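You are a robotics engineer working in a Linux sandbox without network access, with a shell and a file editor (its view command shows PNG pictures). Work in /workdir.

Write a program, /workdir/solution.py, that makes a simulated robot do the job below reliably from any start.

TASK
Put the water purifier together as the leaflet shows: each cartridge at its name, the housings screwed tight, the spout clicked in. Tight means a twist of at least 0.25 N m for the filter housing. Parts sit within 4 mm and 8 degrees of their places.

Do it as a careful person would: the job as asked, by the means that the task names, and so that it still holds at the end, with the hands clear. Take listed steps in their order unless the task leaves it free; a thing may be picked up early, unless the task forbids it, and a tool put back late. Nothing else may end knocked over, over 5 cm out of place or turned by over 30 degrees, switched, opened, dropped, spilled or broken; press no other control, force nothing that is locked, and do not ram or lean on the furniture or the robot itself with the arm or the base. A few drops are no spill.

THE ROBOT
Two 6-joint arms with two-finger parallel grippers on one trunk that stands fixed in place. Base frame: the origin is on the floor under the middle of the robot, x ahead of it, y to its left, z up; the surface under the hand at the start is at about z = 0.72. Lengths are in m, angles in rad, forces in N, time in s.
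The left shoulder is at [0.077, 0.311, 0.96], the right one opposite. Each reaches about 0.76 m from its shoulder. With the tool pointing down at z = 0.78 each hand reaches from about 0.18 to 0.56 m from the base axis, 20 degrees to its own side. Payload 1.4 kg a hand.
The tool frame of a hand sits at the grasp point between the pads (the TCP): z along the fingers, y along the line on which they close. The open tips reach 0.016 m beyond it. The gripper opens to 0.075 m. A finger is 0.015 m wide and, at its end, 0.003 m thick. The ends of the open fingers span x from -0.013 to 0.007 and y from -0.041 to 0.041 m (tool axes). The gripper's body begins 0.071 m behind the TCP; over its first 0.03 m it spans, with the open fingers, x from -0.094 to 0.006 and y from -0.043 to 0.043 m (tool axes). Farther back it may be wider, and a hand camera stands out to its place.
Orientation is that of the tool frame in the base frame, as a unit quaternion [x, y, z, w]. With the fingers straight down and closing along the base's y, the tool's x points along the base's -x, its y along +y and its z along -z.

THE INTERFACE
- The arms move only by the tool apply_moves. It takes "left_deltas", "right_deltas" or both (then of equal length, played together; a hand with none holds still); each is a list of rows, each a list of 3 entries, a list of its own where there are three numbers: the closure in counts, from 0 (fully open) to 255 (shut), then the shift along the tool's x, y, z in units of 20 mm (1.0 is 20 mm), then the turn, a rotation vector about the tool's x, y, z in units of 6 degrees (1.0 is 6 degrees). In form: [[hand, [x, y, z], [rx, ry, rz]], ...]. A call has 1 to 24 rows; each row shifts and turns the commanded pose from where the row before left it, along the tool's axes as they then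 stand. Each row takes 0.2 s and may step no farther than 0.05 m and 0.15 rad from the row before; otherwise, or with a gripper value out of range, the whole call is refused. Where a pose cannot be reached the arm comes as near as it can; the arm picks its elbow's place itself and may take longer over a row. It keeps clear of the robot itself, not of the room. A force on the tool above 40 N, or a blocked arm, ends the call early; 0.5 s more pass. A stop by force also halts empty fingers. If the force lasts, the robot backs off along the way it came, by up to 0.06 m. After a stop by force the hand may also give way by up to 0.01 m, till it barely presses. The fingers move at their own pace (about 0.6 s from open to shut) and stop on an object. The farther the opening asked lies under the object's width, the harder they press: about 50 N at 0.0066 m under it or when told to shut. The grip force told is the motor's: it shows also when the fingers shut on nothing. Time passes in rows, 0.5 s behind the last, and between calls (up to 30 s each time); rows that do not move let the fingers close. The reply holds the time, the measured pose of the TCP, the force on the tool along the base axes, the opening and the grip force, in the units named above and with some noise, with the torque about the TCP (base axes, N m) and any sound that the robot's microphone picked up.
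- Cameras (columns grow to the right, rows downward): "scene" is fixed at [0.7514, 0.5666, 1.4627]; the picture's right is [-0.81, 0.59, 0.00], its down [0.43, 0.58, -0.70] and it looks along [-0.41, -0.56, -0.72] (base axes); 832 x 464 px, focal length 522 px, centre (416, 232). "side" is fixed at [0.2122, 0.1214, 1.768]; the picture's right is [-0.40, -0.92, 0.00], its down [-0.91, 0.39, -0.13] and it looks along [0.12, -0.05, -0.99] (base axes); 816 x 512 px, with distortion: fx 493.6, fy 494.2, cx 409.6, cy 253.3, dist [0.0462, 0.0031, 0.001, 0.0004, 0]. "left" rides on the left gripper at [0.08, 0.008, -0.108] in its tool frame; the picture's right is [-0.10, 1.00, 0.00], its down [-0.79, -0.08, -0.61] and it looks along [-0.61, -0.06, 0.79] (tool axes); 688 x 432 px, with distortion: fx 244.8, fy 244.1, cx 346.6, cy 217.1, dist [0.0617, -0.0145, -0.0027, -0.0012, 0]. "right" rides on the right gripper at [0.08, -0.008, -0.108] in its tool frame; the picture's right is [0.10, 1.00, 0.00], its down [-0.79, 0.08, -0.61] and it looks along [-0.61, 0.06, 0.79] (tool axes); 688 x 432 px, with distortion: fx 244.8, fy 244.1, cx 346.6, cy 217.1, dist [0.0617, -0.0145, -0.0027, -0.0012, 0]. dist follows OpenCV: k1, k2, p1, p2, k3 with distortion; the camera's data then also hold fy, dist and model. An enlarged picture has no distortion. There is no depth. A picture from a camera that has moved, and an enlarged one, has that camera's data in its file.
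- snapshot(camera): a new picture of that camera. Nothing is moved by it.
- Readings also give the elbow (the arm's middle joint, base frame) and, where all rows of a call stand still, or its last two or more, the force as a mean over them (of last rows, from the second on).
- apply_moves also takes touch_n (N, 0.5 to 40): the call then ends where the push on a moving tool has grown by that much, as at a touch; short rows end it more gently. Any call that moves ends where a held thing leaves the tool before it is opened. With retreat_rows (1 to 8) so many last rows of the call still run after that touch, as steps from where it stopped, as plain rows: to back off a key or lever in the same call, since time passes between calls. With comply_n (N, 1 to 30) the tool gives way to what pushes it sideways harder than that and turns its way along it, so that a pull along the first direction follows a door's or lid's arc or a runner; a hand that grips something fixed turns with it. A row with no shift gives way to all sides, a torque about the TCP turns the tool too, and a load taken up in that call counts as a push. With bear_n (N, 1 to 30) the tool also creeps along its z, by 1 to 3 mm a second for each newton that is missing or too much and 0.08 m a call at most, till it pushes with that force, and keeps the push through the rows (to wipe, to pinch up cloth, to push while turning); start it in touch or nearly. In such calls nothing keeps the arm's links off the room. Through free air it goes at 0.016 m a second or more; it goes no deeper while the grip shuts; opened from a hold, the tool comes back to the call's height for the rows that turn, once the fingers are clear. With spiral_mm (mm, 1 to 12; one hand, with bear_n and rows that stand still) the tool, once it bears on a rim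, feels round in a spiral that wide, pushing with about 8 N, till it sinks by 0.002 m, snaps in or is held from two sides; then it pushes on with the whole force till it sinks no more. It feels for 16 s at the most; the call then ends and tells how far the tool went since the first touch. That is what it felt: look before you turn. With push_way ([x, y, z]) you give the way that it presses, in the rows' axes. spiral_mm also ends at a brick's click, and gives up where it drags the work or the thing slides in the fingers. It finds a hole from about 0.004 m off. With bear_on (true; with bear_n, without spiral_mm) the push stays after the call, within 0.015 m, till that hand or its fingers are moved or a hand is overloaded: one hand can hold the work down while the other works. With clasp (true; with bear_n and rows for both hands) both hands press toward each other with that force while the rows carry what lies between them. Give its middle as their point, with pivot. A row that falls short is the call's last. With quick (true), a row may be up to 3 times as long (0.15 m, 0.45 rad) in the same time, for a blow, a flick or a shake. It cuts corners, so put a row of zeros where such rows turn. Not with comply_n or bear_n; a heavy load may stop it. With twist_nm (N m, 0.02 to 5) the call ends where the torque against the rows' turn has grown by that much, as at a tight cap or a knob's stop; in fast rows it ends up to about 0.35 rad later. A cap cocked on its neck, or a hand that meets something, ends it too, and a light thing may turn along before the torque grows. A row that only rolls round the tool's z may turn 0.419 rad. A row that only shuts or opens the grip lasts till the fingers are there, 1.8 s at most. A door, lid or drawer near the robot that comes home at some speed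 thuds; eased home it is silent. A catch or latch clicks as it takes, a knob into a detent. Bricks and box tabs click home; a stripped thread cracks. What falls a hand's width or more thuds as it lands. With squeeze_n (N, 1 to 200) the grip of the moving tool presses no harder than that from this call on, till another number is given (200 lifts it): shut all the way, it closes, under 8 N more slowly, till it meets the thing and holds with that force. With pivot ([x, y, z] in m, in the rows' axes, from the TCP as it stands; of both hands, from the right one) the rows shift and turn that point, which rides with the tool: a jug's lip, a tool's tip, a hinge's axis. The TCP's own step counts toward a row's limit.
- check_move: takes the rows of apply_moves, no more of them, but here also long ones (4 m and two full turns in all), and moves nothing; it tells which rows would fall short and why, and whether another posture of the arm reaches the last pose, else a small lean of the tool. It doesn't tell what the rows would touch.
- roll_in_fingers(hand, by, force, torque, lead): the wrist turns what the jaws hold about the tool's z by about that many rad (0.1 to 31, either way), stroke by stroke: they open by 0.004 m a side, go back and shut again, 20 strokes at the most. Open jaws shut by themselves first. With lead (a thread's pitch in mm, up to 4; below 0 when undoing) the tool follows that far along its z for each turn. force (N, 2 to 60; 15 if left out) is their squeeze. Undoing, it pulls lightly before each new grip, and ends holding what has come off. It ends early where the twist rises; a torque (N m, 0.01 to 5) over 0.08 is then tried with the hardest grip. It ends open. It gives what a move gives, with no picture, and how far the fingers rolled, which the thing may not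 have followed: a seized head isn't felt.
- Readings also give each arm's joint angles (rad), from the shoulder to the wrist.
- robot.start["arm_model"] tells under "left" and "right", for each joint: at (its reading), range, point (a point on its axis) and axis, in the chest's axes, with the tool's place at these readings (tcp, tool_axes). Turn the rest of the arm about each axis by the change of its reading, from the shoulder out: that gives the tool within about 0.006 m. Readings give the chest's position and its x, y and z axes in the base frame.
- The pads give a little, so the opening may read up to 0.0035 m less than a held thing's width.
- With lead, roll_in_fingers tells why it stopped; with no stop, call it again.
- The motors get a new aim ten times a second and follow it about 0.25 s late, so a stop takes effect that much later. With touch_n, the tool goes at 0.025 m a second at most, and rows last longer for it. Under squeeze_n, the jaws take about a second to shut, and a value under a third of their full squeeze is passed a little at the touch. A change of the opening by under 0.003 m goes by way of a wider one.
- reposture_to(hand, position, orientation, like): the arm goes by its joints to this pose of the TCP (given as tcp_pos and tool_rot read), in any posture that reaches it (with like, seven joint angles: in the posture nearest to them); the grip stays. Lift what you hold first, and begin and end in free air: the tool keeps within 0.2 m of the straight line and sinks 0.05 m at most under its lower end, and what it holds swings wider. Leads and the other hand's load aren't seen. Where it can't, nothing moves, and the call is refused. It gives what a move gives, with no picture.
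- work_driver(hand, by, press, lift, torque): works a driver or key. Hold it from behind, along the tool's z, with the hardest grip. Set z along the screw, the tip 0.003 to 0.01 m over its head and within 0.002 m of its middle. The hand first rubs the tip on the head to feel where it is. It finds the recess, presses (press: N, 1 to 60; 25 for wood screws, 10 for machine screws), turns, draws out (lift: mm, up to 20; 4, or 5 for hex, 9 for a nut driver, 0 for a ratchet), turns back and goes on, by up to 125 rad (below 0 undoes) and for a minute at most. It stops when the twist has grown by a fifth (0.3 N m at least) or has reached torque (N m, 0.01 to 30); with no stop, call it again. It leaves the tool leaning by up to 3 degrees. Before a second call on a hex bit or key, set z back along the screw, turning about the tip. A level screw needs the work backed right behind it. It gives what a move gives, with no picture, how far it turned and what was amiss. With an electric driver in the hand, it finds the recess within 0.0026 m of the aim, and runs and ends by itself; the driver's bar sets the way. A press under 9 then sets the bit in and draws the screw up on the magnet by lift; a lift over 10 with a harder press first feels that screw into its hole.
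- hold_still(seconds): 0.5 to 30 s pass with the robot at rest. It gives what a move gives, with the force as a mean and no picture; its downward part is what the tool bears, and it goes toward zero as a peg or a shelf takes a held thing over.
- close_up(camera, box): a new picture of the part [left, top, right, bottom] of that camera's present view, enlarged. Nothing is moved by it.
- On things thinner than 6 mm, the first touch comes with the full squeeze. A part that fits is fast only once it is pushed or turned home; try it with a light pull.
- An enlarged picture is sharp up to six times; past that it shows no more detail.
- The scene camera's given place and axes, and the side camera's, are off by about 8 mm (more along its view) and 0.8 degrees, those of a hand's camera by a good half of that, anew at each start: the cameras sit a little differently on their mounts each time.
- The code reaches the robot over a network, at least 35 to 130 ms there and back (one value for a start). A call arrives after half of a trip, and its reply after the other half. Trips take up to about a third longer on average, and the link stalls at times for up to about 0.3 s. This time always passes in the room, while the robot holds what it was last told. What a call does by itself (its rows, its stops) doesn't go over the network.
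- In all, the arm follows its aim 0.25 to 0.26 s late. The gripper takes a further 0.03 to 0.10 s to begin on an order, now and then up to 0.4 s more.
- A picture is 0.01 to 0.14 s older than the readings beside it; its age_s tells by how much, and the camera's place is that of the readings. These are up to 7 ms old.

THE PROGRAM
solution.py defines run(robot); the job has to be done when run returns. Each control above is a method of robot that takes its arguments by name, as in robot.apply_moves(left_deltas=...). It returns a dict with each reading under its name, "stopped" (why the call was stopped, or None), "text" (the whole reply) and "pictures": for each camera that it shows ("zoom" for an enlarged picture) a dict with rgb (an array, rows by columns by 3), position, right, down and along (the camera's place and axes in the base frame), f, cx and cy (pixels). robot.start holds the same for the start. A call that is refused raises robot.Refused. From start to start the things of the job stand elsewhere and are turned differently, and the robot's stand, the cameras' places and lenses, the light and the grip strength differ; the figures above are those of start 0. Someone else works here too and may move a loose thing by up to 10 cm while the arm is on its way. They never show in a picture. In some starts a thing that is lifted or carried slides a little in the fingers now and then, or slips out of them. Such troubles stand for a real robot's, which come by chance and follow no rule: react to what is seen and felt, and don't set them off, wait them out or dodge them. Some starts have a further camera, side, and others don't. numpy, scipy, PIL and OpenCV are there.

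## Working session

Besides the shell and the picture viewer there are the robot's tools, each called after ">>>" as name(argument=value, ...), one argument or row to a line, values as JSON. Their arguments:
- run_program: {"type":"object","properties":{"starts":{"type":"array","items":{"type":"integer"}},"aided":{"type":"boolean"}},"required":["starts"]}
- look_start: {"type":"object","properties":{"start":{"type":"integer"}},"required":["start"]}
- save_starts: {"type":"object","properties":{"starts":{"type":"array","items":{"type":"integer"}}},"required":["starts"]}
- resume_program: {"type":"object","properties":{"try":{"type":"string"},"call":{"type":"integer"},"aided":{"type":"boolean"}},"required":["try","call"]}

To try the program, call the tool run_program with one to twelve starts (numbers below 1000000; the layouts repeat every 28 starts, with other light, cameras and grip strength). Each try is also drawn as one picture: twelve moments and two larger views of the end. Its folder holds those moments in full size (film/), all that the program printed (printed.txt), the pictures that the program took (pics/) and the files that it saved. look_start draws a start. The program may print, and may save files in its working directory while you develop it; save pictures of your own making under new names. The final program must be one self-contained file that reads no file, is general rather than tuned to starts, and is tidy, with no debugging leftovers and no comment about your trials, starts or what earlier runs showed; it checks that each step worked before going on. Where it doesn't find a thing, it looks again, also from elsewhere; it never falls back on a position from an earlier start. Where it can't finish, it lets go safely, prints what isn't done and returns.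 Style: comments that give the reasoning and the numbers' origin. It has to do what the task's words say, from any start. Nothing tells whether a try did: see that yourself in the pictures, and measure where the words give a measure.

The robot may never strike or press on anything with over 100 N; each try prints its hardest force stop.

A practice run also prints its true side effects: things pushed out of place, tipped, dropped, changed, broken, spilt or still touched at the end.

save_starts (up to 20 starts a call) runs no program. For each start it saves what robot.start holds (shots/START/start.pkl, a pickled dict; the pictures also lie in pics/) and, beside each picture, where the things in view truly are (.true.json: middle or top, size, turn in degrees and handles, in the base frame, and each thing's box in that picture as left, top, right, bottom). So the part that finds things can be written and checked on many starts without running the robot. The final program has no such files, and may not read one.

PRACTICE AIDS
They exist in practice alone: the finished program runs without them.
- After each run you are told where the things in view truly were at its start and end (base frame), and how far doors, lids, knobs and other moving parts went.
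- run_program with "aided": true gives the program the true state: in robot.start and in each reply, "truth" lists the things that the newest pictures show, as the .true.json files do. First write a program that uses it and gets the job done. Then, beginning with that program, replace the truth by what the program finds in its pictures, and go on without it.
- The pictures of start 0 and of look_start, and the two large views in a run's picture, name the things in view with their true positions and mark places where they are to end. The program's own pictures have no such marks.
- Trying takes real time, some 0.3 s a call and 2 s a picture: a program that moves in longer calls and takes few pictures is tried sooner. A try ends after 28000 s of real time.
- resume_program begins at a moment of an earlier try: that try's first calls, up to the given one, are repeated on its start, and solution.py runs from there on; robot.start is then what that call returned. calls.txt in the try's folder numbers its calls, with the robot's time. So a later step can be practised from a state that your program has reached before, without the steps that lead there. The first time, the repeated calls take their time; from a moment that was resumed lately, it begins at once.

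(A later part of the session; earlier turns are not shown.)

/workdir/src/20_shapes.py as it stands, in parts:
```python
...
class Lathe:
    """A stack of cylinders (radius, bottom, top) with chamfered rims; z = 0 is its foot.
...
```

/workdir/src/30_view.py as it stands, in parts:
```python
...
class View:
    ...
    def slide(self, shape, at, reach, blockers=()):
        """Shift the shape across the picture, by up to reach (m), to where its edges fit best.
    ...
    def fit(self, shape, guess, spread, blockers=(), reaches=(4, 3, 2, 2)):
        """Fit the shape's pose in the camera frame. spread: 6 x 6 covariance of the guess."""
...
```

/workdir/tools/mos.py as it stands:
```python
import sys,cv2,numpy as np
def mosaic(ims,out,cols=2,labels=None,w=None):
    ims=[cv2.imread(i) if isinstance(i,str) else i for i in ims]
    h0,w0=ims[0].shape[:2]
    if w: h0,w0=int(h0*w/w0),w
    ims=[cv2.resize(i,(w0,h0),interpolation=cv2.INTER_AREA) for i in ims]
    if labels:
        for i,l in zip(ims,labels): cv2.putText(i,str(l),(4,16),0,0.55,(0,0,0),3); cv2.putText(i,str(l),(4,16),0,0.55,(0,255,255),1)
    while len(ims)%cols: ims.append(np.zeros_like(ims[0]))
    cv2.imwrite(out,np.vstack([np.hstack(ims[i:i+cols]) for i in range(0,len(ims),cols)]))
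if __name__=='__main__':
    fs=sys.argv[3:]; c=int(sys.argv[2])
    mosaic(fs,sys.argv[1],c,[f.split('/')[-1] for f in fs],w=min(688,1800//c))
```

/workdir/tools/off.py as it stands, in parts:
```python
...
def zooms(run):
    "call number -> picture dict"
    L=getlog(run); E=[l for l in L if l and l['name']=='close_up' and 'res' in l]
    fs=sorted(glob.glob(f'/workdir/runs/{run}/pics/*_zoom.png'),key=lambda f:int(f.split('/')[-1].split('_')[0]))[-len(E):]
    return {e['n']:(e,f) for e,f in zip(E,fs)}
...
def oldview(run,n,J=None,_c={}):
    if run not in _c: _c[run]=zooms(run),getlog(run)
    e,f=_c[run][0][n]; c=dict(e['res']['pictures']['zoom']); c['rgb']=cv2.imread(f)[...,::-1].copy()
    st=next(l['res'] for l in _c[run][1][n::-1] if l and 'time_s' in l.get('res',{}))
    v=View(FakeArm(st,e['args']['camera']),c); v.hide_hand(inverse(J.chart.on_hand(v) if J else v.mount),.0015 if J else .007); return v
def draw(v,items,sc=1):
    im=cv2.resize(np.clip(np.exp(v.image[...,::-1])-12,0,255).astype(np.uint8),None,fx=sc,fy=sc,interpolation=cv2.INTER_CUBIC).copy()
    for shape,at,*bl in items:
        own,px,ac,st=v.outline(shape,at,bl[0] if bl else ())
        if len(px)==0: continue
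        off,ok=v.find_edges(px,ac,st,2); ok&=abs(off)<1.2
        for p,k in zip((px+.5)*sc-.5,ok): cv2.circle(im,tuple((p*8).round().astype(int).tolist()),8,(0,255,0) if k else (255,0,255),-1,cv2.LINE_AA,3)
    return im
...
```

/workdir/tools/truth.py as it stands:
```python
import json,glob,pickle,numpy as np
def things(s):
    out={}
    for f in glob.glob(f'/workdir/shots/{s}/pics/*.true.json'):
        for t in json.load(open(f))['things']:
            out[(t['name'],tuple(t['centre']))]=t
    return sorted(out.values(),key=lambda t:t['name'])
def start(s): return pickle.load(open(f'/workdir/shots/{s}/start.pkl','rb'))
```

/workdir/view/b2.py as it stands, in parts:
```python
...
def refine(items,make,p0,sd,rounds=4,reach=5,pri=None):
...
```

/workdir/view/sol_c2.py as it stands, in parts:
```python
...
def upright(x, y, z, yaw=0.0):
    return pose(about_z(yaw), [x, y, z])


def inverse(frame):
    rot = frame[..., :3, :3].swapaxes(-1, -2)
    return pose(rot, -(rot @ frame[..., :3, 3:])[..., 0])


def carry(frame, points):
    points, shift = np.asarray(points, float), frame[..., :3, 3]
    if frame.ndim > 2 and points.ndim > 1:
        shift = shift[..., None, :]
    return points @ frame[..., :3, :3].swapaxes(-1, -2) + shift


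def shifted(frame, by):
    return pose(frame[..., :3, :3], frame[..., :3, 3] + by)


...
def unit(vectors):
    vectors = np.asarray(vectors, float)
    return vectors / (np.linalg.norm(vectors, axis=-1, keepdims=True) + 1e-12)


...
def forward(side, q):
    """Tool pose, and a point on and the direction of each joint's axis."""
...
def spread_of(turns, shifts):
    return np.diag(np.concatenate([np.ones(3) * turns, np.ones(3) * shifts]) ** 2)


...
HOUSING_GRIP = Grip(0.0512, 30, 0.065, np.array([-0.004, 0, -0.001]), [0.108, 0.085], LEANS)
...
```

```bash
cd /workdir && for s in 6 11; do echo == $s; grep -v -E "pulse|observe|surprise|settle|travel|wrench|base \(|plan spout inf" runs/023_start$s/notes.txt | sed -n '/RANGE/,$p' | cut -c1-330; done
```

```text
== 6
68 RANGE -105 105
69 turn 26 yaw 48.21 z 866.9 F [-4.9  1.1  3.4] T [-0.16  0.17  0.13] lag [ -0.9  47.1 -14.3  31.2  -9.8 -28.1] 0.0507
70 TRUE filter housing (0.476 0.166 0.828) 40 0 (0.762 0.894)
71 turn 52 yaw 21.7 z 866.7 F [-4.1  1.1  3.6] T [-0.04  0.32  0.07] lag [ -1.8  47.2 -16.4  30.4  -5.4 -24.5] 0.0503
72 TRUE filter housing (0.476 0.166 0.828) 14 0 (0.762 0.894)
73 turn 78 yaw -5.039 z 866.8 F [-7.1  1.3  3.1] T [-0.03 -0.24  0.08] lag [ -4.   45.1 -11.9  18.5  -7.  -16.7] 0.0503
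74 TRUE filter housing (0.476 0.166 0.828) -13 0 (0.762 0.894)
75 TRUE filter housing (0.476 0.166 0.828) -13 0 (0.762 0.894)
79 TRUE filter housing (0.476 0.166 0.828) -13 0 (0.762 0.894)
81 plan spout 0.3011 right 20
81 DY 0
81 plan spout 0.3011 right 20
88 gripped 0.0079 45.9 [ 0.9 -1.3  0.6 -0.8 -0.2 -0.2]
91 held spout (0.74 113 [-0.5  8.1 -6.8  0.9  0.8 -0.9])
92 held spout (0.72 114 [ 2.1  6.7 -1.4  1.1 -0.1  0.3])
102 held spout (0.76 152 [-9.3 -0.9  5.4 -1.9  0.6  4.8])
102 ALIGN [-3.2 -0.1 -3. ] tilt [-0.129  0.528]
110 held spout (0.76 153 [ 1.5 -4.2 -0.6 -0.6 -0.4  1.2])
110 ALIGN [-0.8  0.   2.3] tilt [0.156 0.221]
115 held spout (0.69 143 [-0.9 -1.5 -4.2  1.4 -0.2  0.1])
115 ALIGN [1.3 0.1 1.5] tilt [0.124 0.219]
118 held spout (0.77 154 [-0.7 -1.8 -1.1 -1.2  0.2 -1.4])
118 ALIGN [-0.8 -0.4  3.3] tilt [0.429 0.306]
119 PUSH 0 [-0.8 -0.4  3.3] [ 2.2  1.1 -8. ]
119 down yaw 103.3 z 915.2 F [ 3.6  1.3 12.4] T [-0.19  0.43  0.04] lag [  1.3  44.   32.2 -50.8  13.9  14.9] 0.0079
119 er_force: 46.0|right_joint angles: [0.541, 0.721, 0.0, 1.089, 0.953, 1.689, 0.236]|right_elbow: [0.2288, -0.2008, 1.1608]|right joints allow a turn about the tool's z of: [1.745, -2.269]|chest position: [-0.0003, -0.0001, 0.9599]|chest axes: [[1.0, 0.0, 0.0002], [0.0, 1.0, 0.0], [-0.0002, 0.0, 1.0]]
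120 PUSH 4 [-0.8 -0.4  3.3] [ 2.7  0.7 -9. ]
120 down yaw 103.3 z 914.2 F [ 2.3  1.5 15.5] T [-0.08  0.39  0.07] lag [  0.9  67.4  44.4 -29.2   4.    7.6] 0.0079
120 er_force: 46.1|right_joint angles: [0.541, 0.723, 0.0, 1.093, 0.951, 1.688, 0.236]|right_elbow: [0.2288, -0.2008, 1.1608]|right joints allow a turn about the tool's z of: [1.745, -2.269]|chest position: [-0.0003, -0.0001, 0.9599]|chest axes: [[1.0, 0.0, 0.0003], [0.0, 1.0, 0.0], [-0.0003, 0.0, 1.0]]
121 PUSH 8 [-0.8 -0.4  3.3] [  3.2   0.8 -10. ]
121 down yaw 103.3 z 913.2 F [-2.2 -1.9 16.5] T [-0.11  0.24  0.06] lag [ 0.6 92.2 54.1 -6.6 -3.2  7.9] 0.0079
121 ger_force: 45.8|right_joint angles: [0.541, 0.721, 0.0, 1.098, 0.948, 1.688, 0.236]|right_elbow: [0.226, -0.2006, 1.1586]|right joints allow a turn about the tool's z of: [1.745, -2.269]|chest position: [-0.0003, -0.0001, 0.9599]|chest axes: [[1.0, 0.0, 0.0003], [0.0, 1.0, 0.0], [-0.0003, 0.0, 1.0]]
122 PUSH 12 [-0.8 -0.4  3.3] [  3.6   0.1 -10.7]
122 down yaw 103.4 z 912.5 F [-1.4 -1.  19.4] T [-0.11  0.23  0.03] lag [ -0.1 115.   68.5  13.5 -11.7   8.3] 0.0079
122 er_force: 46.0|right_joint angles: [0.541, 0.723, 0.0, 1.098, 0.946, 1.686, 0.236]|right_elbow: [0.2278, -0.1998, 1.1579]|right joints allow a turn about the tool's z of: [1.745, -2.269]|chest position: [-0.0004, -0.0001, 0.9599]|chest axes: [[1.0, 0.0, 0.0003], [0.0, 1.0, 0.0], [-0.0003, 0.0, 1.0]]
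123 PUSH 16 [-0.8 -0.4  3.3] [  6.2   1.7 -13.3]
123 down yaw 103.3 z 909.9 F [-0.6 -0.7 23.1] T [-0.13  0.25  0.02] lag [  1.  138.   76.3  33.1   3.6   8.6] 0.0079
123 er_force: 45.9|right_joint angles: [0.539, 0.723, 0.0, 1.105, 0.946, 1.686, 0.236]|right_elbow: [0.2278, -0.1998, 1.1579]|right joints allow a turn about the tool's z of: [1.745, -2.269]|chest position: [-0.0004, -0.0001, 0.9599]|chest axes: [[1.0, 0.0, 0.0004], [0.0, 1.0, 0.0], [-0.0004, 0.0, 1.0]]
124 PUSH 22 [-0.8 -0.4  3.3] [  5.5   1.  -16.6]
124 down yaw 103.3 z 906.6 F [-5.3 -3.2 24.4] T [-0.09  0.2  -0.01] lag [  0.8 159.3  70.5  59.1  -1.8   9.2] 0.0079
124 er_force: 45.7|right_joint angles: [0.541, 0.738, 0.0, 1.093, 0.949, 1.686, 0.236]|right_elbow: [0.2298, -0.1965, 1.1572]|right joints allow a turn about the tool's z of: [1.745, -2.269]|chest position: [-0.0005, -0.0001, 0.9599]|chest axes: [[1.0, 0.0, 0.0005], [0.0, 1.0, 0.0], [-0.0005, 0.0, 1.0]]
125 TRUE purifier spout (0.468 -0.06 0.87) -82 0 (0.77 0.971)
126 held spout (0.75 115 [  0.   14.  -10.8   2.1  -0.2  -0.5])
126 IS [ 1.   0.2 -9.5]
127 PULL [-5.1 -0.4  0.9]
127 pull yaw 102.7 z 923.8 F [5.7 2.2 6.6] T [-0.07  0.21  0.1 ] lag [  4.2  -2.5  27.7 -27.9   7.4  16.2] 0.0079
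129 swivel yaw 114 z 924.4 F [6.1 3.9 2.4] T [-0.1   0.04 -0.08] lag [ -9.  -22.6  19.7 -18.4 -27.5 -20.3] 0.0079
133 wall 484 robot 418
== 11
```

View /workdir/runs/023_start6/film.png

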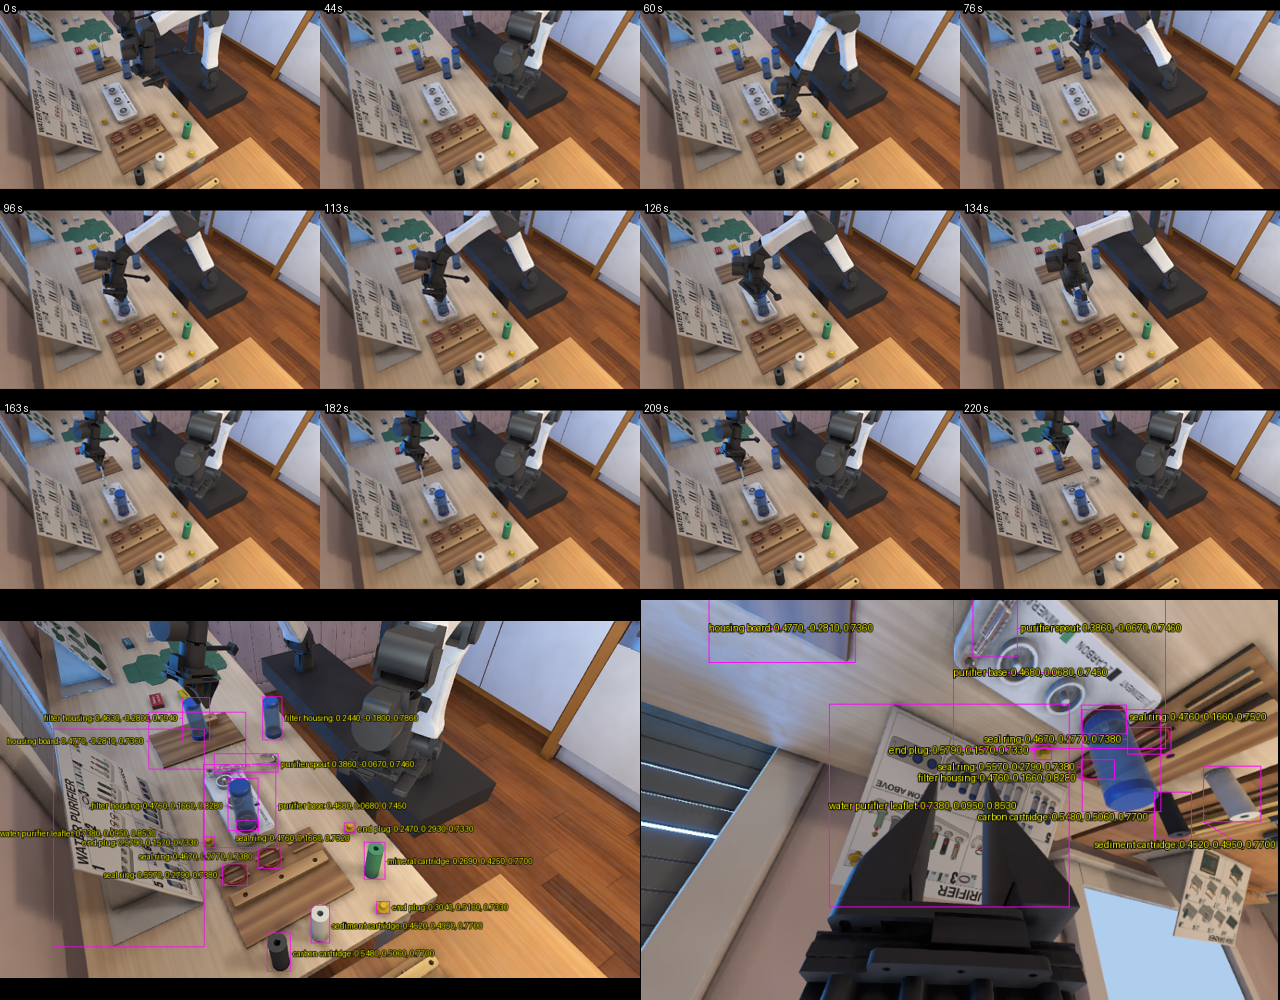

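```bash
cd /workdir && ls runs/023_start6/ | head -80 | tr '\n' ' '; python3 tools/mos.py /tmp/m.png 2 runs/023_start6/fit_0092.jpg runs/023_start6/fit_0102.jpg runs/023_start6/fit_0118.jpg runs/023_start6/fit_0126.jpg; grep -v -E "pulse|observe|surprise|settle|travel|wrench|base \(|plan spout inf" runs/023_start11/notes.txt | sed -n '/plan housing/,$p' | cut -c1-200
```

```text
calls.txt film film.png fit_0015.jpg fit_0019.jpg fit_0028.jpg fit_0031.jpg fit_0033.jpg fit_0036.jpg fit_0046.jpg fit_0047.jpg fit_0057.jpg fit_0060.jpg fit_0066.jpg fit_0080.jpg fit_0084.jpg fit_0091.jpg fit_0092.jpg fit_0102.jpg fit_0110.jpg fit_0115.jpg fit_0118.jpg fit_0126.jpg log.pkl notes.txt pics printed.txt solution.py 48 plan housing 0.6056 right 10
48 plan housing 0.2817 right 20
48 plan housing 0.2901 right 20
48 plan housing 0.2817 right 20
50 TROUBLE the housing is not where it was
50 plan spout 0.2919 right 20
50 DY 0
50 plan spout 0.2919 right 20
56 gripped 0.0077 47.5 [ 1.2 -2.3  0.2  0.9  0.1  0.4]
59 held spout None
60 held spout None
65 held spout None
65 ALIGN [-0.1 -0.9  1.6] tilt [-0.148  0.291]
74 held spout None
74 ALIGN [1.1 1.4 1.5] tilt [-0.293 -0.066]
78 held spout None
78 ALIGN [-0.2  0.1  1.8] tilt [-0.144  0.168]
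79 SOUND (heard: snap)
79 PUSH 0 [-0.2  0.1  1.8] [ -0.1  -1.1 -20.4]
79 down yaw 62.66 z 899.8 F [0.6 0.8 5.2] T [0.02 0.39 0.01] lag [  6.8  18.7  24.7 -23.4  18.9  14.1] 0.0077
79 7.4|right_joint angles: [0.131, 0.204, 0.0, 1.904, 0.684, 1.777, 0.595]|right_elbow: [0.1365, -0.29, 1.22]|right joints allow a turn about the tool's z of: [1.396, -2.793]|chest position: [0.0001, 
80 PUSH 4 [-0.2  0.1  1.8] [ -0.4  -1.5 -19.8]
80 down yaw 62.67 z 900.3 F [4.6 0.7 5.1] T [-0.05  0.32  0.  ] lag [  3.  -10.5  32.5   1.5  15.1   6.3] 0.0077
80 inger_force: 47.5|right_joint angles: [0.131, 0.197, 0.0, 1.911, 0.679, 1.777, 0.595]|right_elbow: [0.1288, -0.2928, 1.219]|right joints allow a turn about the tool's z of: [1.396, -2.793]|chest po
81 PUSH 8 [-0.2  0.1  1.8] [  0.5  -0.4 -20.9]
81 down yaw 62.72 z 899.2 F [2.1 0.  7.3] T [-0.09  0.19  0.03] lag [ 4.  22.9 35.7 58.3 11.5  6.5] 0.0077
81 nger_force: 47.2|right_joint angles: [0.129, 0.199, 0.0, 1.913, 0.679, 1.777, 0.593]|right_elbow: [0.1305, -0.2907, 1.2197]|right joints allow a turn about the tool's z of: [1.396, -2.793]|chest po
82 PUSH 12 [-0.2  0.1  1.8] [  1.9   0.4 -21.9]
82 down yaw 62.79 z 898.3 F [-3.   0.   9.7] T [-0.1  -0.05  0.06] lag [ 2.6 58.2 22.8 74.5  6.4  6.3] 0.0077
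82 rce: 46.9|right_joint angles: [0.131, 0.202, 0.0, 1.911, 0.682, 1.778, 0.593]|right_elbow: [0.1316, -0.2911, 1.2185]|right joints allow a turn about the tool's z of: [1.396, -2.793]|chest position:
83 PUSH 16 [-0.2  0.1  1.8] [  2.6   0.6 -21.7]
83 down yaw 62.82 z 898.4 F [ 4.2  1.4 13.1] T [-0.1   0.03  0.02] lag [ 1.6 34.7 67.7 81.2  2.7  5.5] 0.0077
83 rce: 47.0|right_joint angles: [0.131, 0.202, 0.0, 1.909, 0.686, 1.778, 0.593]|right_elbow: [0.1316, -0.2911, 1.2185]|right joints allow a turn about the tool's z of: [1.396, -2.793]|chest position:
84 PUSH 22 [-0.2  0.1  1.8] [  5.    2.4 -23.8]
84 down yaw 62.79 z 896.4 F [ 3.3  0.5 18.1] T [-0.04  0.27 -0.01] lag [ 1.4 59.8 82.4 83.7 -2.6  4. ] 0.0077
84 force: 47.7|right_joint angles: [0.131, 0.204, 0.0, 1.916, 0.684, 1.777, 0.593]|right_elbow: [0.1316, -0.2911, 1.2185]|right joints allow a turn about the tool's z of: [1.396, -2.793]|chest positio
85 TRUE purifier spout (0.398 -0.255 0.853) -115 0 (0.752 0.953)
86 held spout None
86 IS [ -1.7  -1.  -20.1]
87 PULL [ -6.9  -4.3 -14.5]
87 pull yaw 62.73 z 905.4 F [ 1.9 -0.8 -5.6] T [ 0.02 -0.26  0.04] lag [  8.6 -44.3 -12.3  37.1  17.6  17.5] 0.0077
89 swivel yaw 72.93 z 904.5 F [4.5 1.6 1.1] T [ 0.04  0.01 -0.18] lag [ -4.4 -28.1  19.4 -22.2 -25.7 -28.4] 0.0077
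93 TRUE purifier spout (0.396 -0.259 0.853) -105 0 (0.752 0.953)
93 wall 338 robot 276
```

View /tmp/m.png

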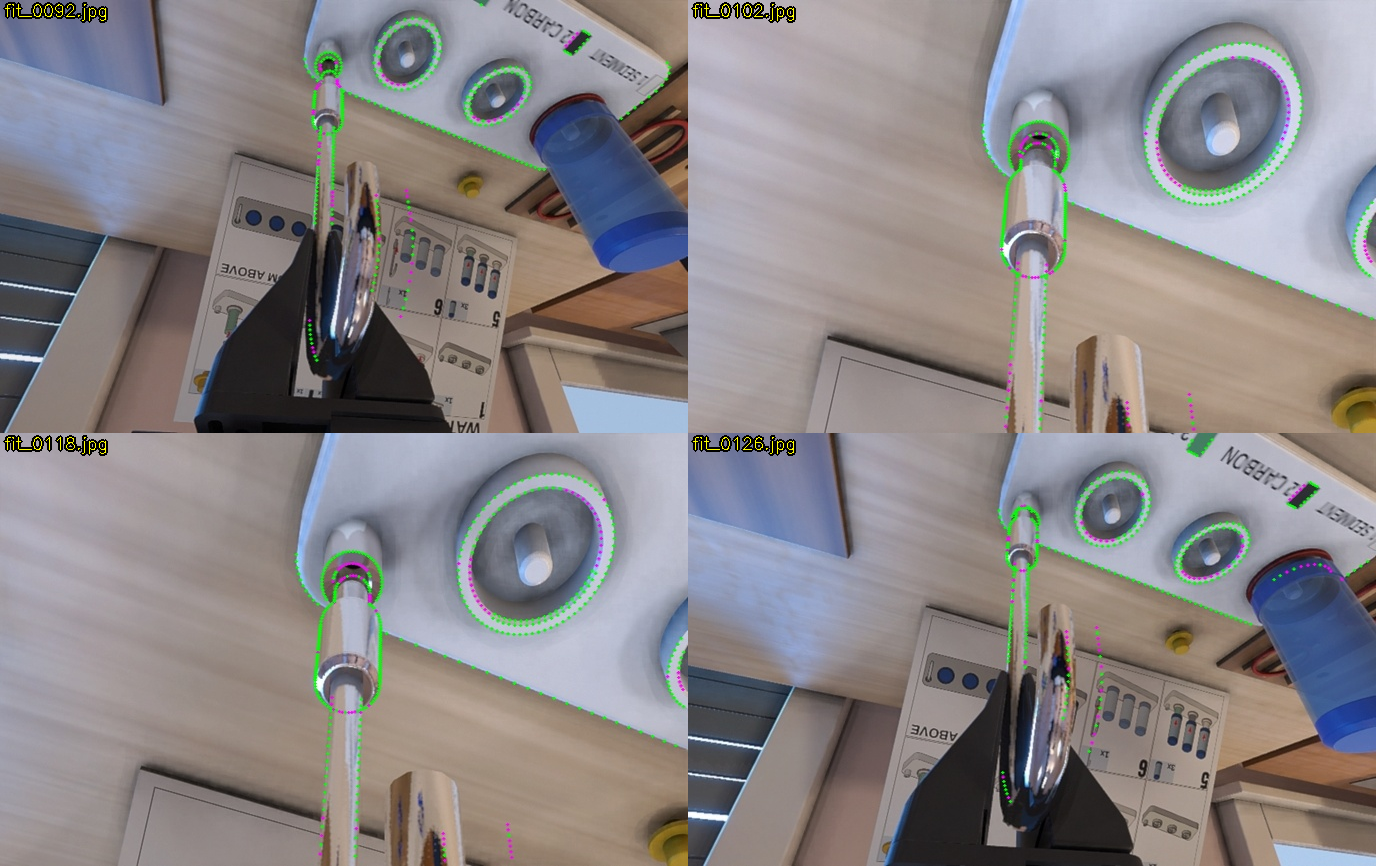

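```bash
cd /workdir && ls runs/023_start11/*.jpg | tr '\n' ' '; grep -E "^(50|52|59|60|65) " runs/023_start11/notes.txt | cut -c1-200; python3 tools/mos.py /tmp/m.png 2 runs/023_start11/fit_0050.jpg runs/023_start11/fit_0052.jpg runs/023_start11/fit_0060.jpg runs/023_start11/fit_0078.jpg; cat view/b2.py tools/off.py
```

```text
runs/023_start11/fit_0015.jpg runs/023_start11/fit_0019.jpg runs/023_start11/fit_0033.jpg runs/023_start11/fit_0039.jpg runs/023_start11/fit_0045.jpg runs/023_start11/fit_0047.jpg runs/023_start11/fit_0050.jpg runs/023_start11/fit_0052.jpg runs/023_start11/fit_0059.jpg runs/023_start11/fit_0060.jpg runs/023_start11/fit_0065.jpg runs/023_start11/fit_0074.jpg runs/023_start11/fit_0078.jpg runs/023_start11/fit_0086.jpg 50 observe housing None
50 TROUBLE the housing is not where it was
50 plan spout 0.2919 right 20
50 DY 0
50 plan spout 0.2919 right 20
50 travel right 2 [ 0.252 -0.488  0.954]
52 observe spout (0.77 182)
52   surprise 1.3 shift [-0.4  0.3 -1.4]
59 held spout None
59 observe base (0.87 109)
59   surprise 4.8 shift [-1.6  0.5  0.6]
60 held spout None
60 observe base (0.83 110)
60   surprise 3.8 shift [-1.1 -0.1  0.9]
65 held spout None
65 observe base (0.88 165)
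65   surprise 2.8 shift [-1.6  0.3 -0.1]
65 ALIGN [-0.1 -0.9  1.6] tilt [-0.148  0.291]
exec(open('/workdir/tools/off.py').read())
from scipy.spatial import cKDTree
def refine(items,make,p0,sd,rounds=4,reach=5,pri=None):
    p=np.array(p0,float); sd=np.array(sd)
    for it in range(rounds):
        sh=make(p); n=len(p); A=np.diag(1/sd**2); b=A@(p-p0); blocks=[]; R=[]
        for v,at,sc in items:
            own,px,ac,st=v.outline(sh,at,sc); off,ok=v.find_edges(px,ac,st,reach); own,tg,ac=own[ok],(px+off[:,None]*ac)[ok],ac[ok]
            f=lambda o,a=at:((v.pixels(carry(a,o))-tg)*ac).sum(1)
            j=np.zeros((len(own),n+6)); r=f(own)
            for i in range(n):
                d=p.copy(); d[i]+=2e-5; o2=v.outline(make(d),at,sc)[0]; dist,ix=cKDTree(o2).query(own); j[:,i]=np.where(dist<1e-4,(f(o2[ix])-r)/2e-5,0)
            for i in range(6): j[:,n+i]=(f(own,nudged(at,np.eye(6)[i]*1e-5))-r)/1e-5
            w=1/(1+(r/(reach/4))**2); H=j.T*w@j; g=j.T*w@r; Hi=np.linalg.inv(H[n:,n:]+np.diag([1/.01**2]*3+[1/.003**2]*3))
            A=A+H[:n,:n]-H[:n,n:]@Hi@H[n:,:n]; b=b+g[:n]-H[:n,n:]@Hi@g[n:]; blocks.append((Hi,H[n:,:n],g[n:])); R.append(r)
        dx=-np.linalg.solve(A,b); p+=dx
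        for x,(Hi,Hc,g) in zip(items,blocks): x[1]=nudged(x[1],-Hi@(g+Hc@dx))
        print('p',np.round(p*1e3,2).tolist(),'med',np.median(abs(np.concatenate(R))).round(2))
    return make(p)
if __name__=='__main__':
  items=[]
  for run,ns in (('019_start0',[111]),('019_start8',[143]),('019_start10',[144]),('019_start11',[61])):
    J=offline(run,'rings'); Zs=zooms(run)
    L=open(f'runs/{run}/notes.txt').read().split('\n')
    allb=[int(l.split()[0]) for l in L if 'observe base (' in l]
    wide=[n for n in allb if Zs[n][0]['res']['pictures']['zoom']['f']<400]
    for n in ns+wide:
        v=oldview(run,n,J); J.chart.play[v.arm.side]*=0
        at=inverse(J.chart.camera(v))@J.base.mark.pose; at=v.slide(BASE,at,.006)[0]
        if n in ns: at=shifted(at,unit(carry(at,BASE.middle))*-.001)
        s=v.fit(BASE,at,spread_of(.01,.003),reaches=(14,9,7,5,3,2)); print(run,n,round(v.f),round(s.support,2),s.count); items.append([v,s.pose,()])
  def make(p):
    b=Base(); b.neck_radius,b.neck_bore,b.neck_top,b.neck_floor,b.half_length,b.half_width,b.bevel=p[:7]; b.necks=[(x+p[7],p[8]) for x,_ in Base.necks]
    b.socket=tuple(p[9:11]); b.socket_radius,b.socket_bore,b.socket_top=p[11:14]; b.squares=[(p[14],p[15]),(p[14]+.084,p[15])]; b.square_half=tuple(p[16:18]); b.corner=p[18]; return b
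  B=BASE; p0=np.array([B.neck_radius,B.neck_bore,B.neck_top,B.neck_floor,B.half_length,B.half_width,B.bevel,0,.008,*B.socket,B.socket_radius,B.socket_bore,B.socket_top,*B.squares[0],*B.square_half,B.corner])
  sd=np.ones(19)*5e-4; sd[7:9]=1e-6
  b=refine(items,make,p0,sd,5,2.5)
  for i,k in enumerate([0,1,4,5,8,12]): cv2.imwrite(f'view/n{i}.png',draw(items[k][0],[(b,items[k][1])]))
import sys,glob,pickle,os,numpy as np,cv2,types,importlib.util
sys.path.insert(0,'/workdir/tools')
from mos import mosaic
from truth import things
_src=''.join(open(f).read() for f in sorted(glob.glob('/workdir/src/*.py')))+open('/workdir/tools/harness.py').read()+open('/workdir/exp/common.py').read()
_f='/workdir/view/sol_%s.py'%os.path.basename(sys.argv[0]).replace('.py','').replace('-','x'); open(_f,'w').write(_src); exec(compile(_src,_f,'exec'),globals())
def getlog(run): return pickle.load(open(f'/workdir/runs/{run}/log.pkl','rb'))
def state_at(run,n):
    return next(l['res'] for l in getlog(run)[n::-1] if l and 'time_s' in l.get('res',{}))
def offline(run,name):
    r=types.SimpleNamespace(start=None,log=[]); J=restore(f'/workdir/runs/{run}/ck_{name}.pkl',r)
    n=int([l for l in open(f'/workdir/runs/{run}/notes.txt') if 'CHECKPOINT '+name+' ' in l][0].split()[0]); J.link.readings=state_at(run,n); return J
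def zooms(run):
    "call number -> picture dict"
    L=getlog(run); E=[l for l in L if l and l['name']=='close_up' and 'res' in l]
    fs=sorted(glob.glob(f'/workdir/runs/{run}/pics/*_zoom.png'),key=lambda f:int(f.split('/')[-1].split('_')[0]))[-len(E):]
    return {e['n']:(e,f) for e,f in zip(E,fs)}
class FakeArm:
    def __init__(s,st,h): s.side=SIDE[h]; s.name=h; s.link=s; s.readings=st
    reading=Arm.reading; q=Arm.q; opening=Arm.opening
def oldview(run,n,J=None,_c={}):
    if run not in _c: _c[run]=zooms(run),getlog(run)
    e,f=_c[run][0][n]; c=dict(e['res']['pictures']['zoom']); c['rgb']=cv2.imread(f)[...,::-1].copy()
    st=next(l['res'] for l in _c[run][1][n::-1] if l and 'time_s' in l.get('res',{}))
    v=View(FakeArm(st,e['args']['camera']),c); v.hide_hand(inverse(J.chart.on_hand(v) if J else v.mount),.0015 if J else .007); return v
def draw(v,items,sc=1):
    im=cv2.resize(np.clip(np.exp(v.image[...,::-1])-12,0,255).astype(np.uint8),None,fx=sc,fy=sc,interpolation=cv2.INTER_CUBIC).copy()
    for shape,at,*bl in items:
        own,px,ac,st=v.outline(shape,at,bl[0] if bl else ())
        if len(px)==0: continue
        off,ok=v.find_edges(px,ac,st,2); ok&=abs(off)<1.2
        for p,k in zip((px+.5)*sc-.5,ok): cv2.circle(im,tuple((p*8).round().astype(int).tolist()),8,(0,255,0) if k else (255,0,255),-1,cv2.LINE_AA,3)
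    return im
def crop(v,items,at,r,size=400):
    u=v.pixels(at); k=r*v.f/at[2]; sc=int(np.clip(round(size/2/k),1,6)); im=draw(v,items,sc)
    return cv2.resize(cv2.getRectSubPix(im,(int(2*k*sc),)*2,tuple(map(float,(u+.5)*sc))),(size,size),interpolation=cv2.INTER_AREA)
```

View /tmp/m.png

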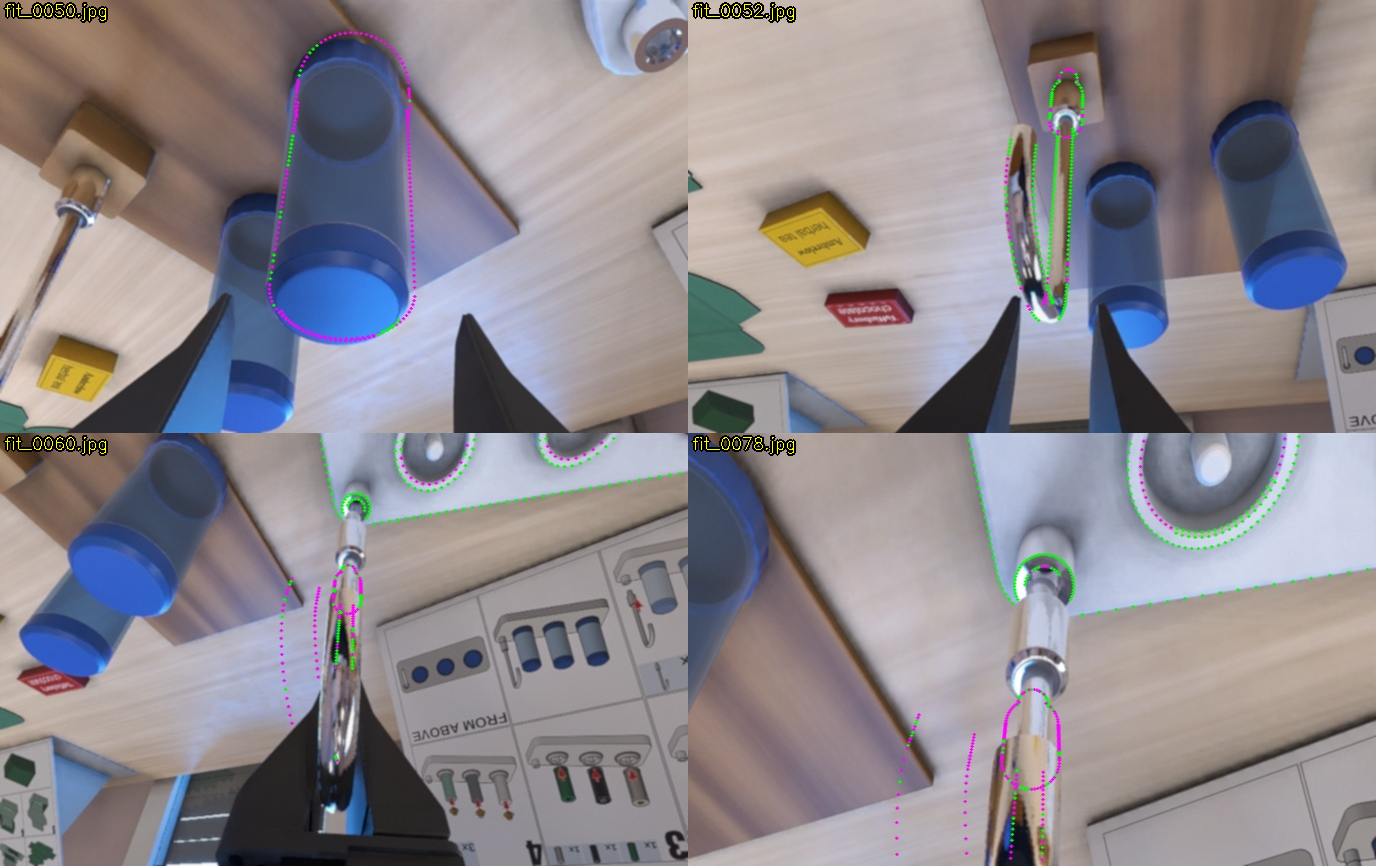

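```bash
cd /workdir && export OMP_NUM_THREADS=1 && cat > view/h1.py <<'EOF'
exec(open('/workdir/tools/off.py').read())
for run in ('023_start0','023_start6','023_start7','023_start11'):
    Zs=zooms(run)
    for l in open(f'runs/{run}/notes.txt'):
        n=int(l.split()[0])
        if ('held housing' in l or 'observe housing' in l or 'spout' in l and ('held' in l or 'observe' in l)) and n>15: print(run,l.strip()[:60],Zs[n][1].split('/')[-1],round(Zs[n][0]['res']['pictures']['zoom']['f']))
EOF
python3 view/h1.py
```

```text
023_start0 67 observe housing (0.77 142) 080_zoom.png 423
023_start0 76 held housing (0.9 118 [-1.5  4.4  5.  -0.9  1.2  0.2]) 091_zoom.png 287
023_start0 77 held housing (0.86 119 [  0.4 -15.4  -1.2  -0.3   0.   -1 092_zoom.png 364
023_start0 86 held housing (0.81 91 [-0.3 11.   1.1  0.2 -0.1 -2.4]) 102_zoom.png 612
023_start0 95 held housing (0.81 92 [-0.4  0.9  1.4  0.4  0.2 -0.2]) 113_zoom.png 605
023_start0 98 held housing (0.81 91 [ 0.089 -0.681 -0.315 -0.222  0.213 116_zoom.png 606
023_start6 36 observe housing (0.79 160) 044_zoom.png 453
023_start6 46 held housing (0.89 116 [-4.3 -7.8  6.2 -0.5  0.3 -0.3]) 056_zoom.png 287
023_start6 47 held housing (0.87 120 [-1.  -3.6  1.5  0.1  0.1 -0.3]) 057_zoom.png 360
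023_start6 57 held housing (0.75 85 [ 1.5 10.8 -2.3  0.3 -0.  -2.3]) 069_zoom.png 649
023_start6 60 held housing (0.72 81 [ 0.1  2.4 -0.2 -0.2 -0.1 -0.6]) 073_zoom.png 637
023_start6 66 held housing (0.74 84 [-0.187  0.955  0.281  0.193 -0.279 080_zoom.png 639
023_start6 84 observe spout (0.82 193) 099_zoom.png 440
023_start6 91 held spout (0.74 113 [-0.5  8.1 -6.8  0.9  0.8 -0.9]) 107_zoom.png 287
023_start6 92 held spout (0.72 114 [ 2.1  6.7 -1.4  1.1 -0.1  0.3]) 108_zoom.png 306
023_start6 102 held spout (0.76 152 [-9.3 -0.9  5.4 -1.9  0.6  4.8]) 120_zoom.png 667
023_start6 110 held spout (0.76 153 [ 1.5 -4.2 -0.6 -0.6 -0.4  1.2]) 129_zoom.png 683
023_start6 115 held spout (0.69 143 [-0.9 -1.5 -4.2  1.4 -0.2  0.1]) 134_zoom.png 686
023_start6 118 held spout (0.77 154 [-0.7 -1.8 -1.1 -1.2  0.2 -1.4]) 138_zoom.png 683
023_start6 126 held spout (0.75 115 [  0.   14.  -10.8   2.1  -0.2  -0. 147_zoom.png 318
023_start7 44 observe housing (0.76 154) 053_zoom.png 454
023_start7 52 held housing (0.82 105 [ -4.6 -18.4   5.4   0.5   1.4  -1 063_zoom.png 287
023_start7 53 held housing (0.76 102 [-1.4 -0.4  1.6  0.   0.1 -0.2]) 064_zoom.png 358
023_start7 57 held housing (0.75 85 [-1.7 20.1  1.9  0.6 -0.2 -2.3]) 069_zoom.png 661
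023_start7 62 held housing (0.78 89 [-0.35  -0.835  0.146 -0.206 -0.089 075_zoom.png 654
023_start7 71 held housing (0.74 84 [-0.1  5.3  0.2  0.9  0.3  0.4]) 085_zoom.png 654
023_start7 84 observe spout None 100_zoom.png 447
023_start11 50 observe housing None 060_zoom.png 501
023_start11 52 observe spout (0.77 182) 062_zoom.png 453
023_start11 59 held spout None 071_zoom.png 287
023_start11 60 held spout None 072_zoom.png 334
023_start11 65 held spout None 078_zoom.png 683
023_start11 74 held spout None 088_zoom.png 688
023_start11 78 held spout None 093_zoom.png 683
023_start11 86 held spout None 102_zoom.png 334
```

```bash
cd /workdir && python3 tools/mos.py /tmp/m.png 2 runs/023_start0/pics/080_zoom.png runs/023_start0/pics/116_zoom.png runs/023_start6/pics/080_zoom.png runs/023_start7/pics/064_zoom.png runs/023_start6/pics/138_zoom.png runs/023_start6/pics/099_zoom.png
```

```text
(no output)
```

View /tmp/m.png

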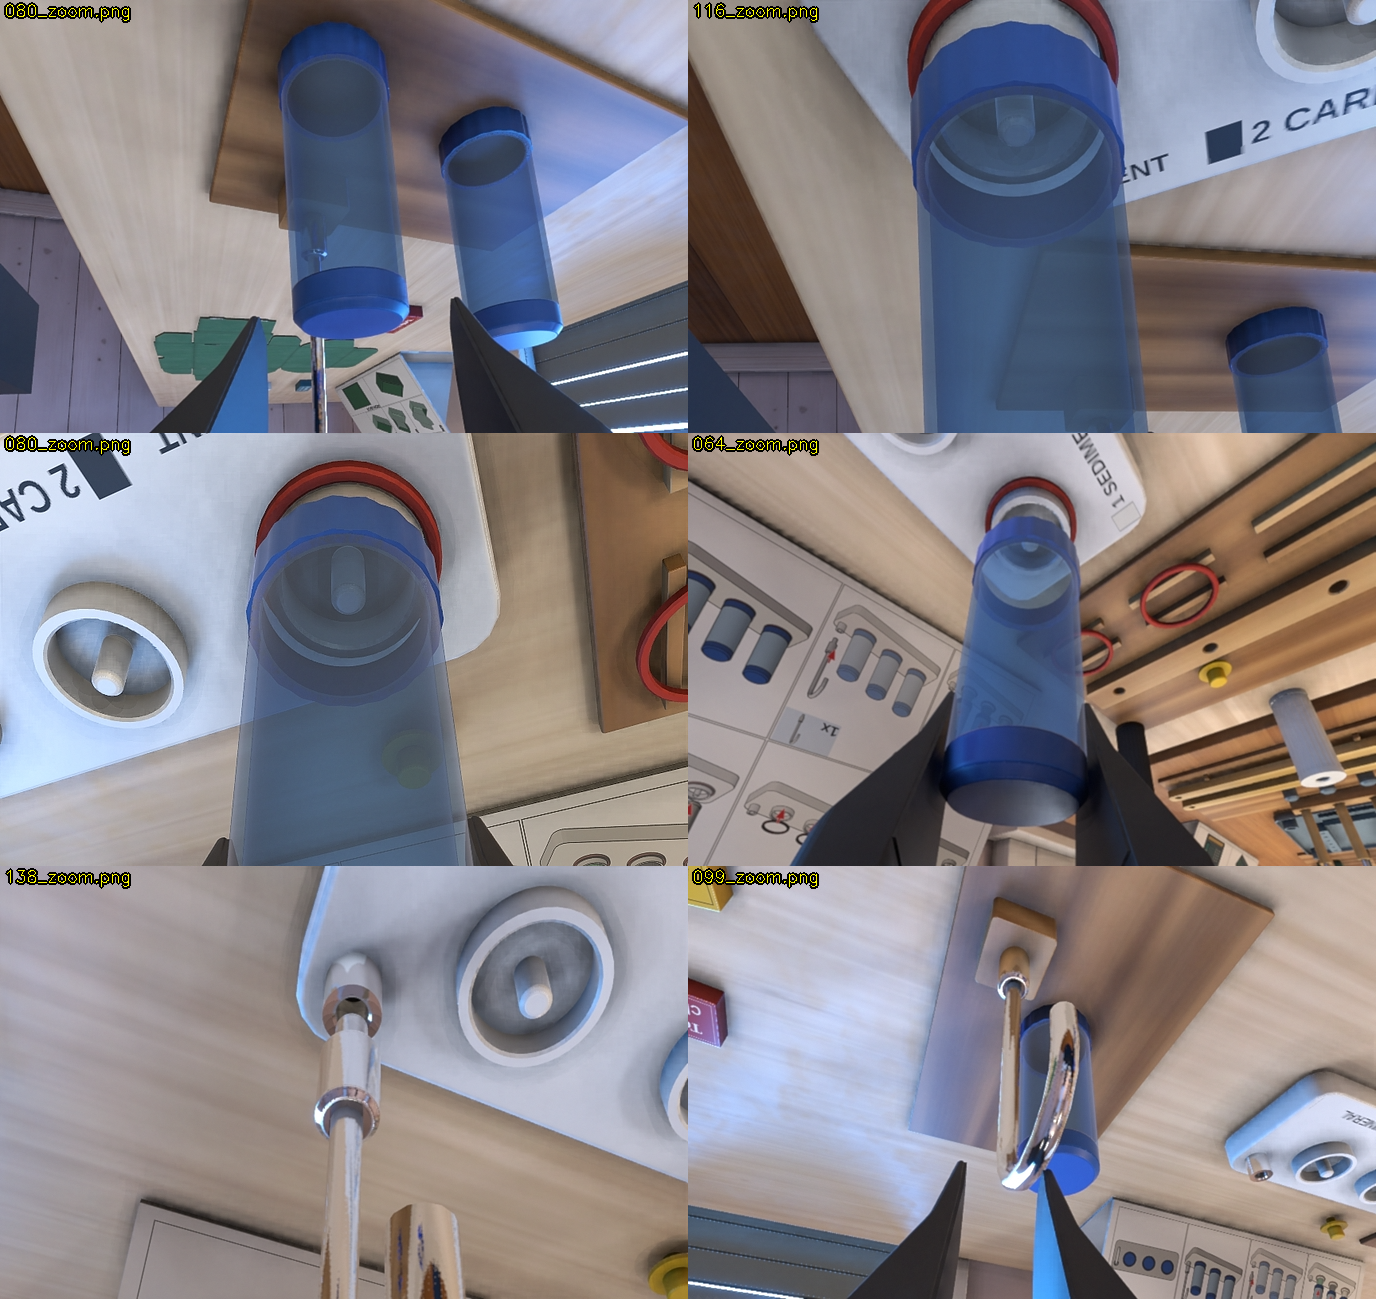

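```bash
cd /workdir && export OMP_NUM_THREADS=1 && cat > view/h2.py <<'EOF'
src=open('/workdir/view/b2.py').read().split("if __name__")[0]; exec(src)
def nominal(v): return forward(v.arm.side,v.q)[0]@v.mount
def make(p):
    r1,h1,r2,h2,r3,h3,r4=p; H=.132
    return Lathe([(r1,0,h1),(r2,h1,h2),(r3,h2,h3),(r4,h3,H)],[.0002,0,0,0],unit([1,0,-1]),[(r1,h1),(r3,h2),(r3,h3),(r4,H)])
p0=np.array([.027,.0143,.0253,.116,.0256,.1288,.0223]); sh=make(p0); items=[]
def best(v,sh,starts,reach):
    out=[]
    for at in starts:
        for sc in (.96,1,1.04):
            a=v.slide(sh,shifted(at,carry(at,sh.middle)*(sc-1)),reach)[0]
            s=v.fit(sh,a,spread_of(.06,.01),reaches=(12,9,7,5,4,3,2))
            if s: out.append(s)
    return max(out,key=lambda s:s.support)
for run,n,xyz in (('023_start0',67,(.33,-.253,.728)),('023_start6',36,(.338,-.118,.72)),('023_start7',44,(.5,-.372,.728)),('023_start11',50,(.371,-.383,.728)),('023_start11',52,(.371,-.383,.728)),('023_start11',52,(.396,-.477,.728)),('023_start0',67,(.435,-.271,.728))):
    v=oldview(run,n); s=best(v,sh,[inverse(nominal(v))@upright(*xyz)],.04); print(run,n,round(s.support,2),s.count)
    if s.support>.6: items.append([v,s.pose,()])
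for run,ns,lean in (('023_start0',(76,77,98),40),('023_start6',(46,47,66),20),('023_start7',(52,53,71),20)):
    for n in ns:
        v=oldview(run,n); g=HOUSING_GRIP
        s=best(v,sh,[inverse(v.mount)@inverse(h) for h,l in zip(g.holds,g.leans) if abs(np.degrees(l)-lean)<11],.012); print(run,n,round(s.support,2),s.count)
        if s.support>.6: items.append([v,s.pose,()])
b=refine(items,make,p0,np.ones(7)*1e-3,6,3)
for i,x in enumerate(items):
    s=x[0].fit(b,x[1],spread_of(.02,.003)); print(round(s.support,2),s.count,end='; ')
    cv2.imwrite(f'view/n{i}.png',draw(x[0],[(b,s.pose)]))
pickle.dump([x[1] for x in items],open('view/h2.pkl','wb'))
EOF
python3 view/h2.py; python3 tools/mos.py /tmp/m.png 2 view/n0.png view/n3.png view/n8.png view/n9.png view/n11.png view/n12.png
```

```text
023_start0 67 0.61 201
023_start6 36 0.67 229
023_start7 44 0.69 232
023_start11 50 0.43 143
023_start11 52 0.78 208
023_start11 52 0.88 155
023_start0 67 0.81 166
023_start0 76 0.74 145
023_start0 77 0.73 146
023_start0 98 0.6 89
023_start6 46 0.8 111
023_start6 47 0.76 117
023_start6 66 0.57 76
023_start7 52 0.78 126
023_start7 53 0.7 119
023_start7 71 0.58 83
p [26.84, 14.55, 25.31, 116.01, 25.27, 128.75, 22.06] med 0.55
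p [26.77, 14.64, 25.36, 116.02, 25.18, 128.7, 22.01] med 0.5
p [26.68, 14.76, 25.36, 116.06, 25.07, 128.7, 21.89] med 0.47
p [26.63, 14.87, 25.36, 116.07, 25.01, 128.68, 21.84] med 0.45
p [26.6, 14.98, 25.37, 116.09, 24.99, 128.68, 21.81] med 0.45
p [26.57, 15.08, 25.37, 116.11, 24.98, 128.67, 21.8] med 0.44
0.62 205; 0.86 295; 0.84 284; 0.85 228; 0.79 140; 0.93 191; 0.68 123; 0.64 129; 0.84 124; 0.84 119; 0.72 116; 0.79 137; 0.74 132; 
```

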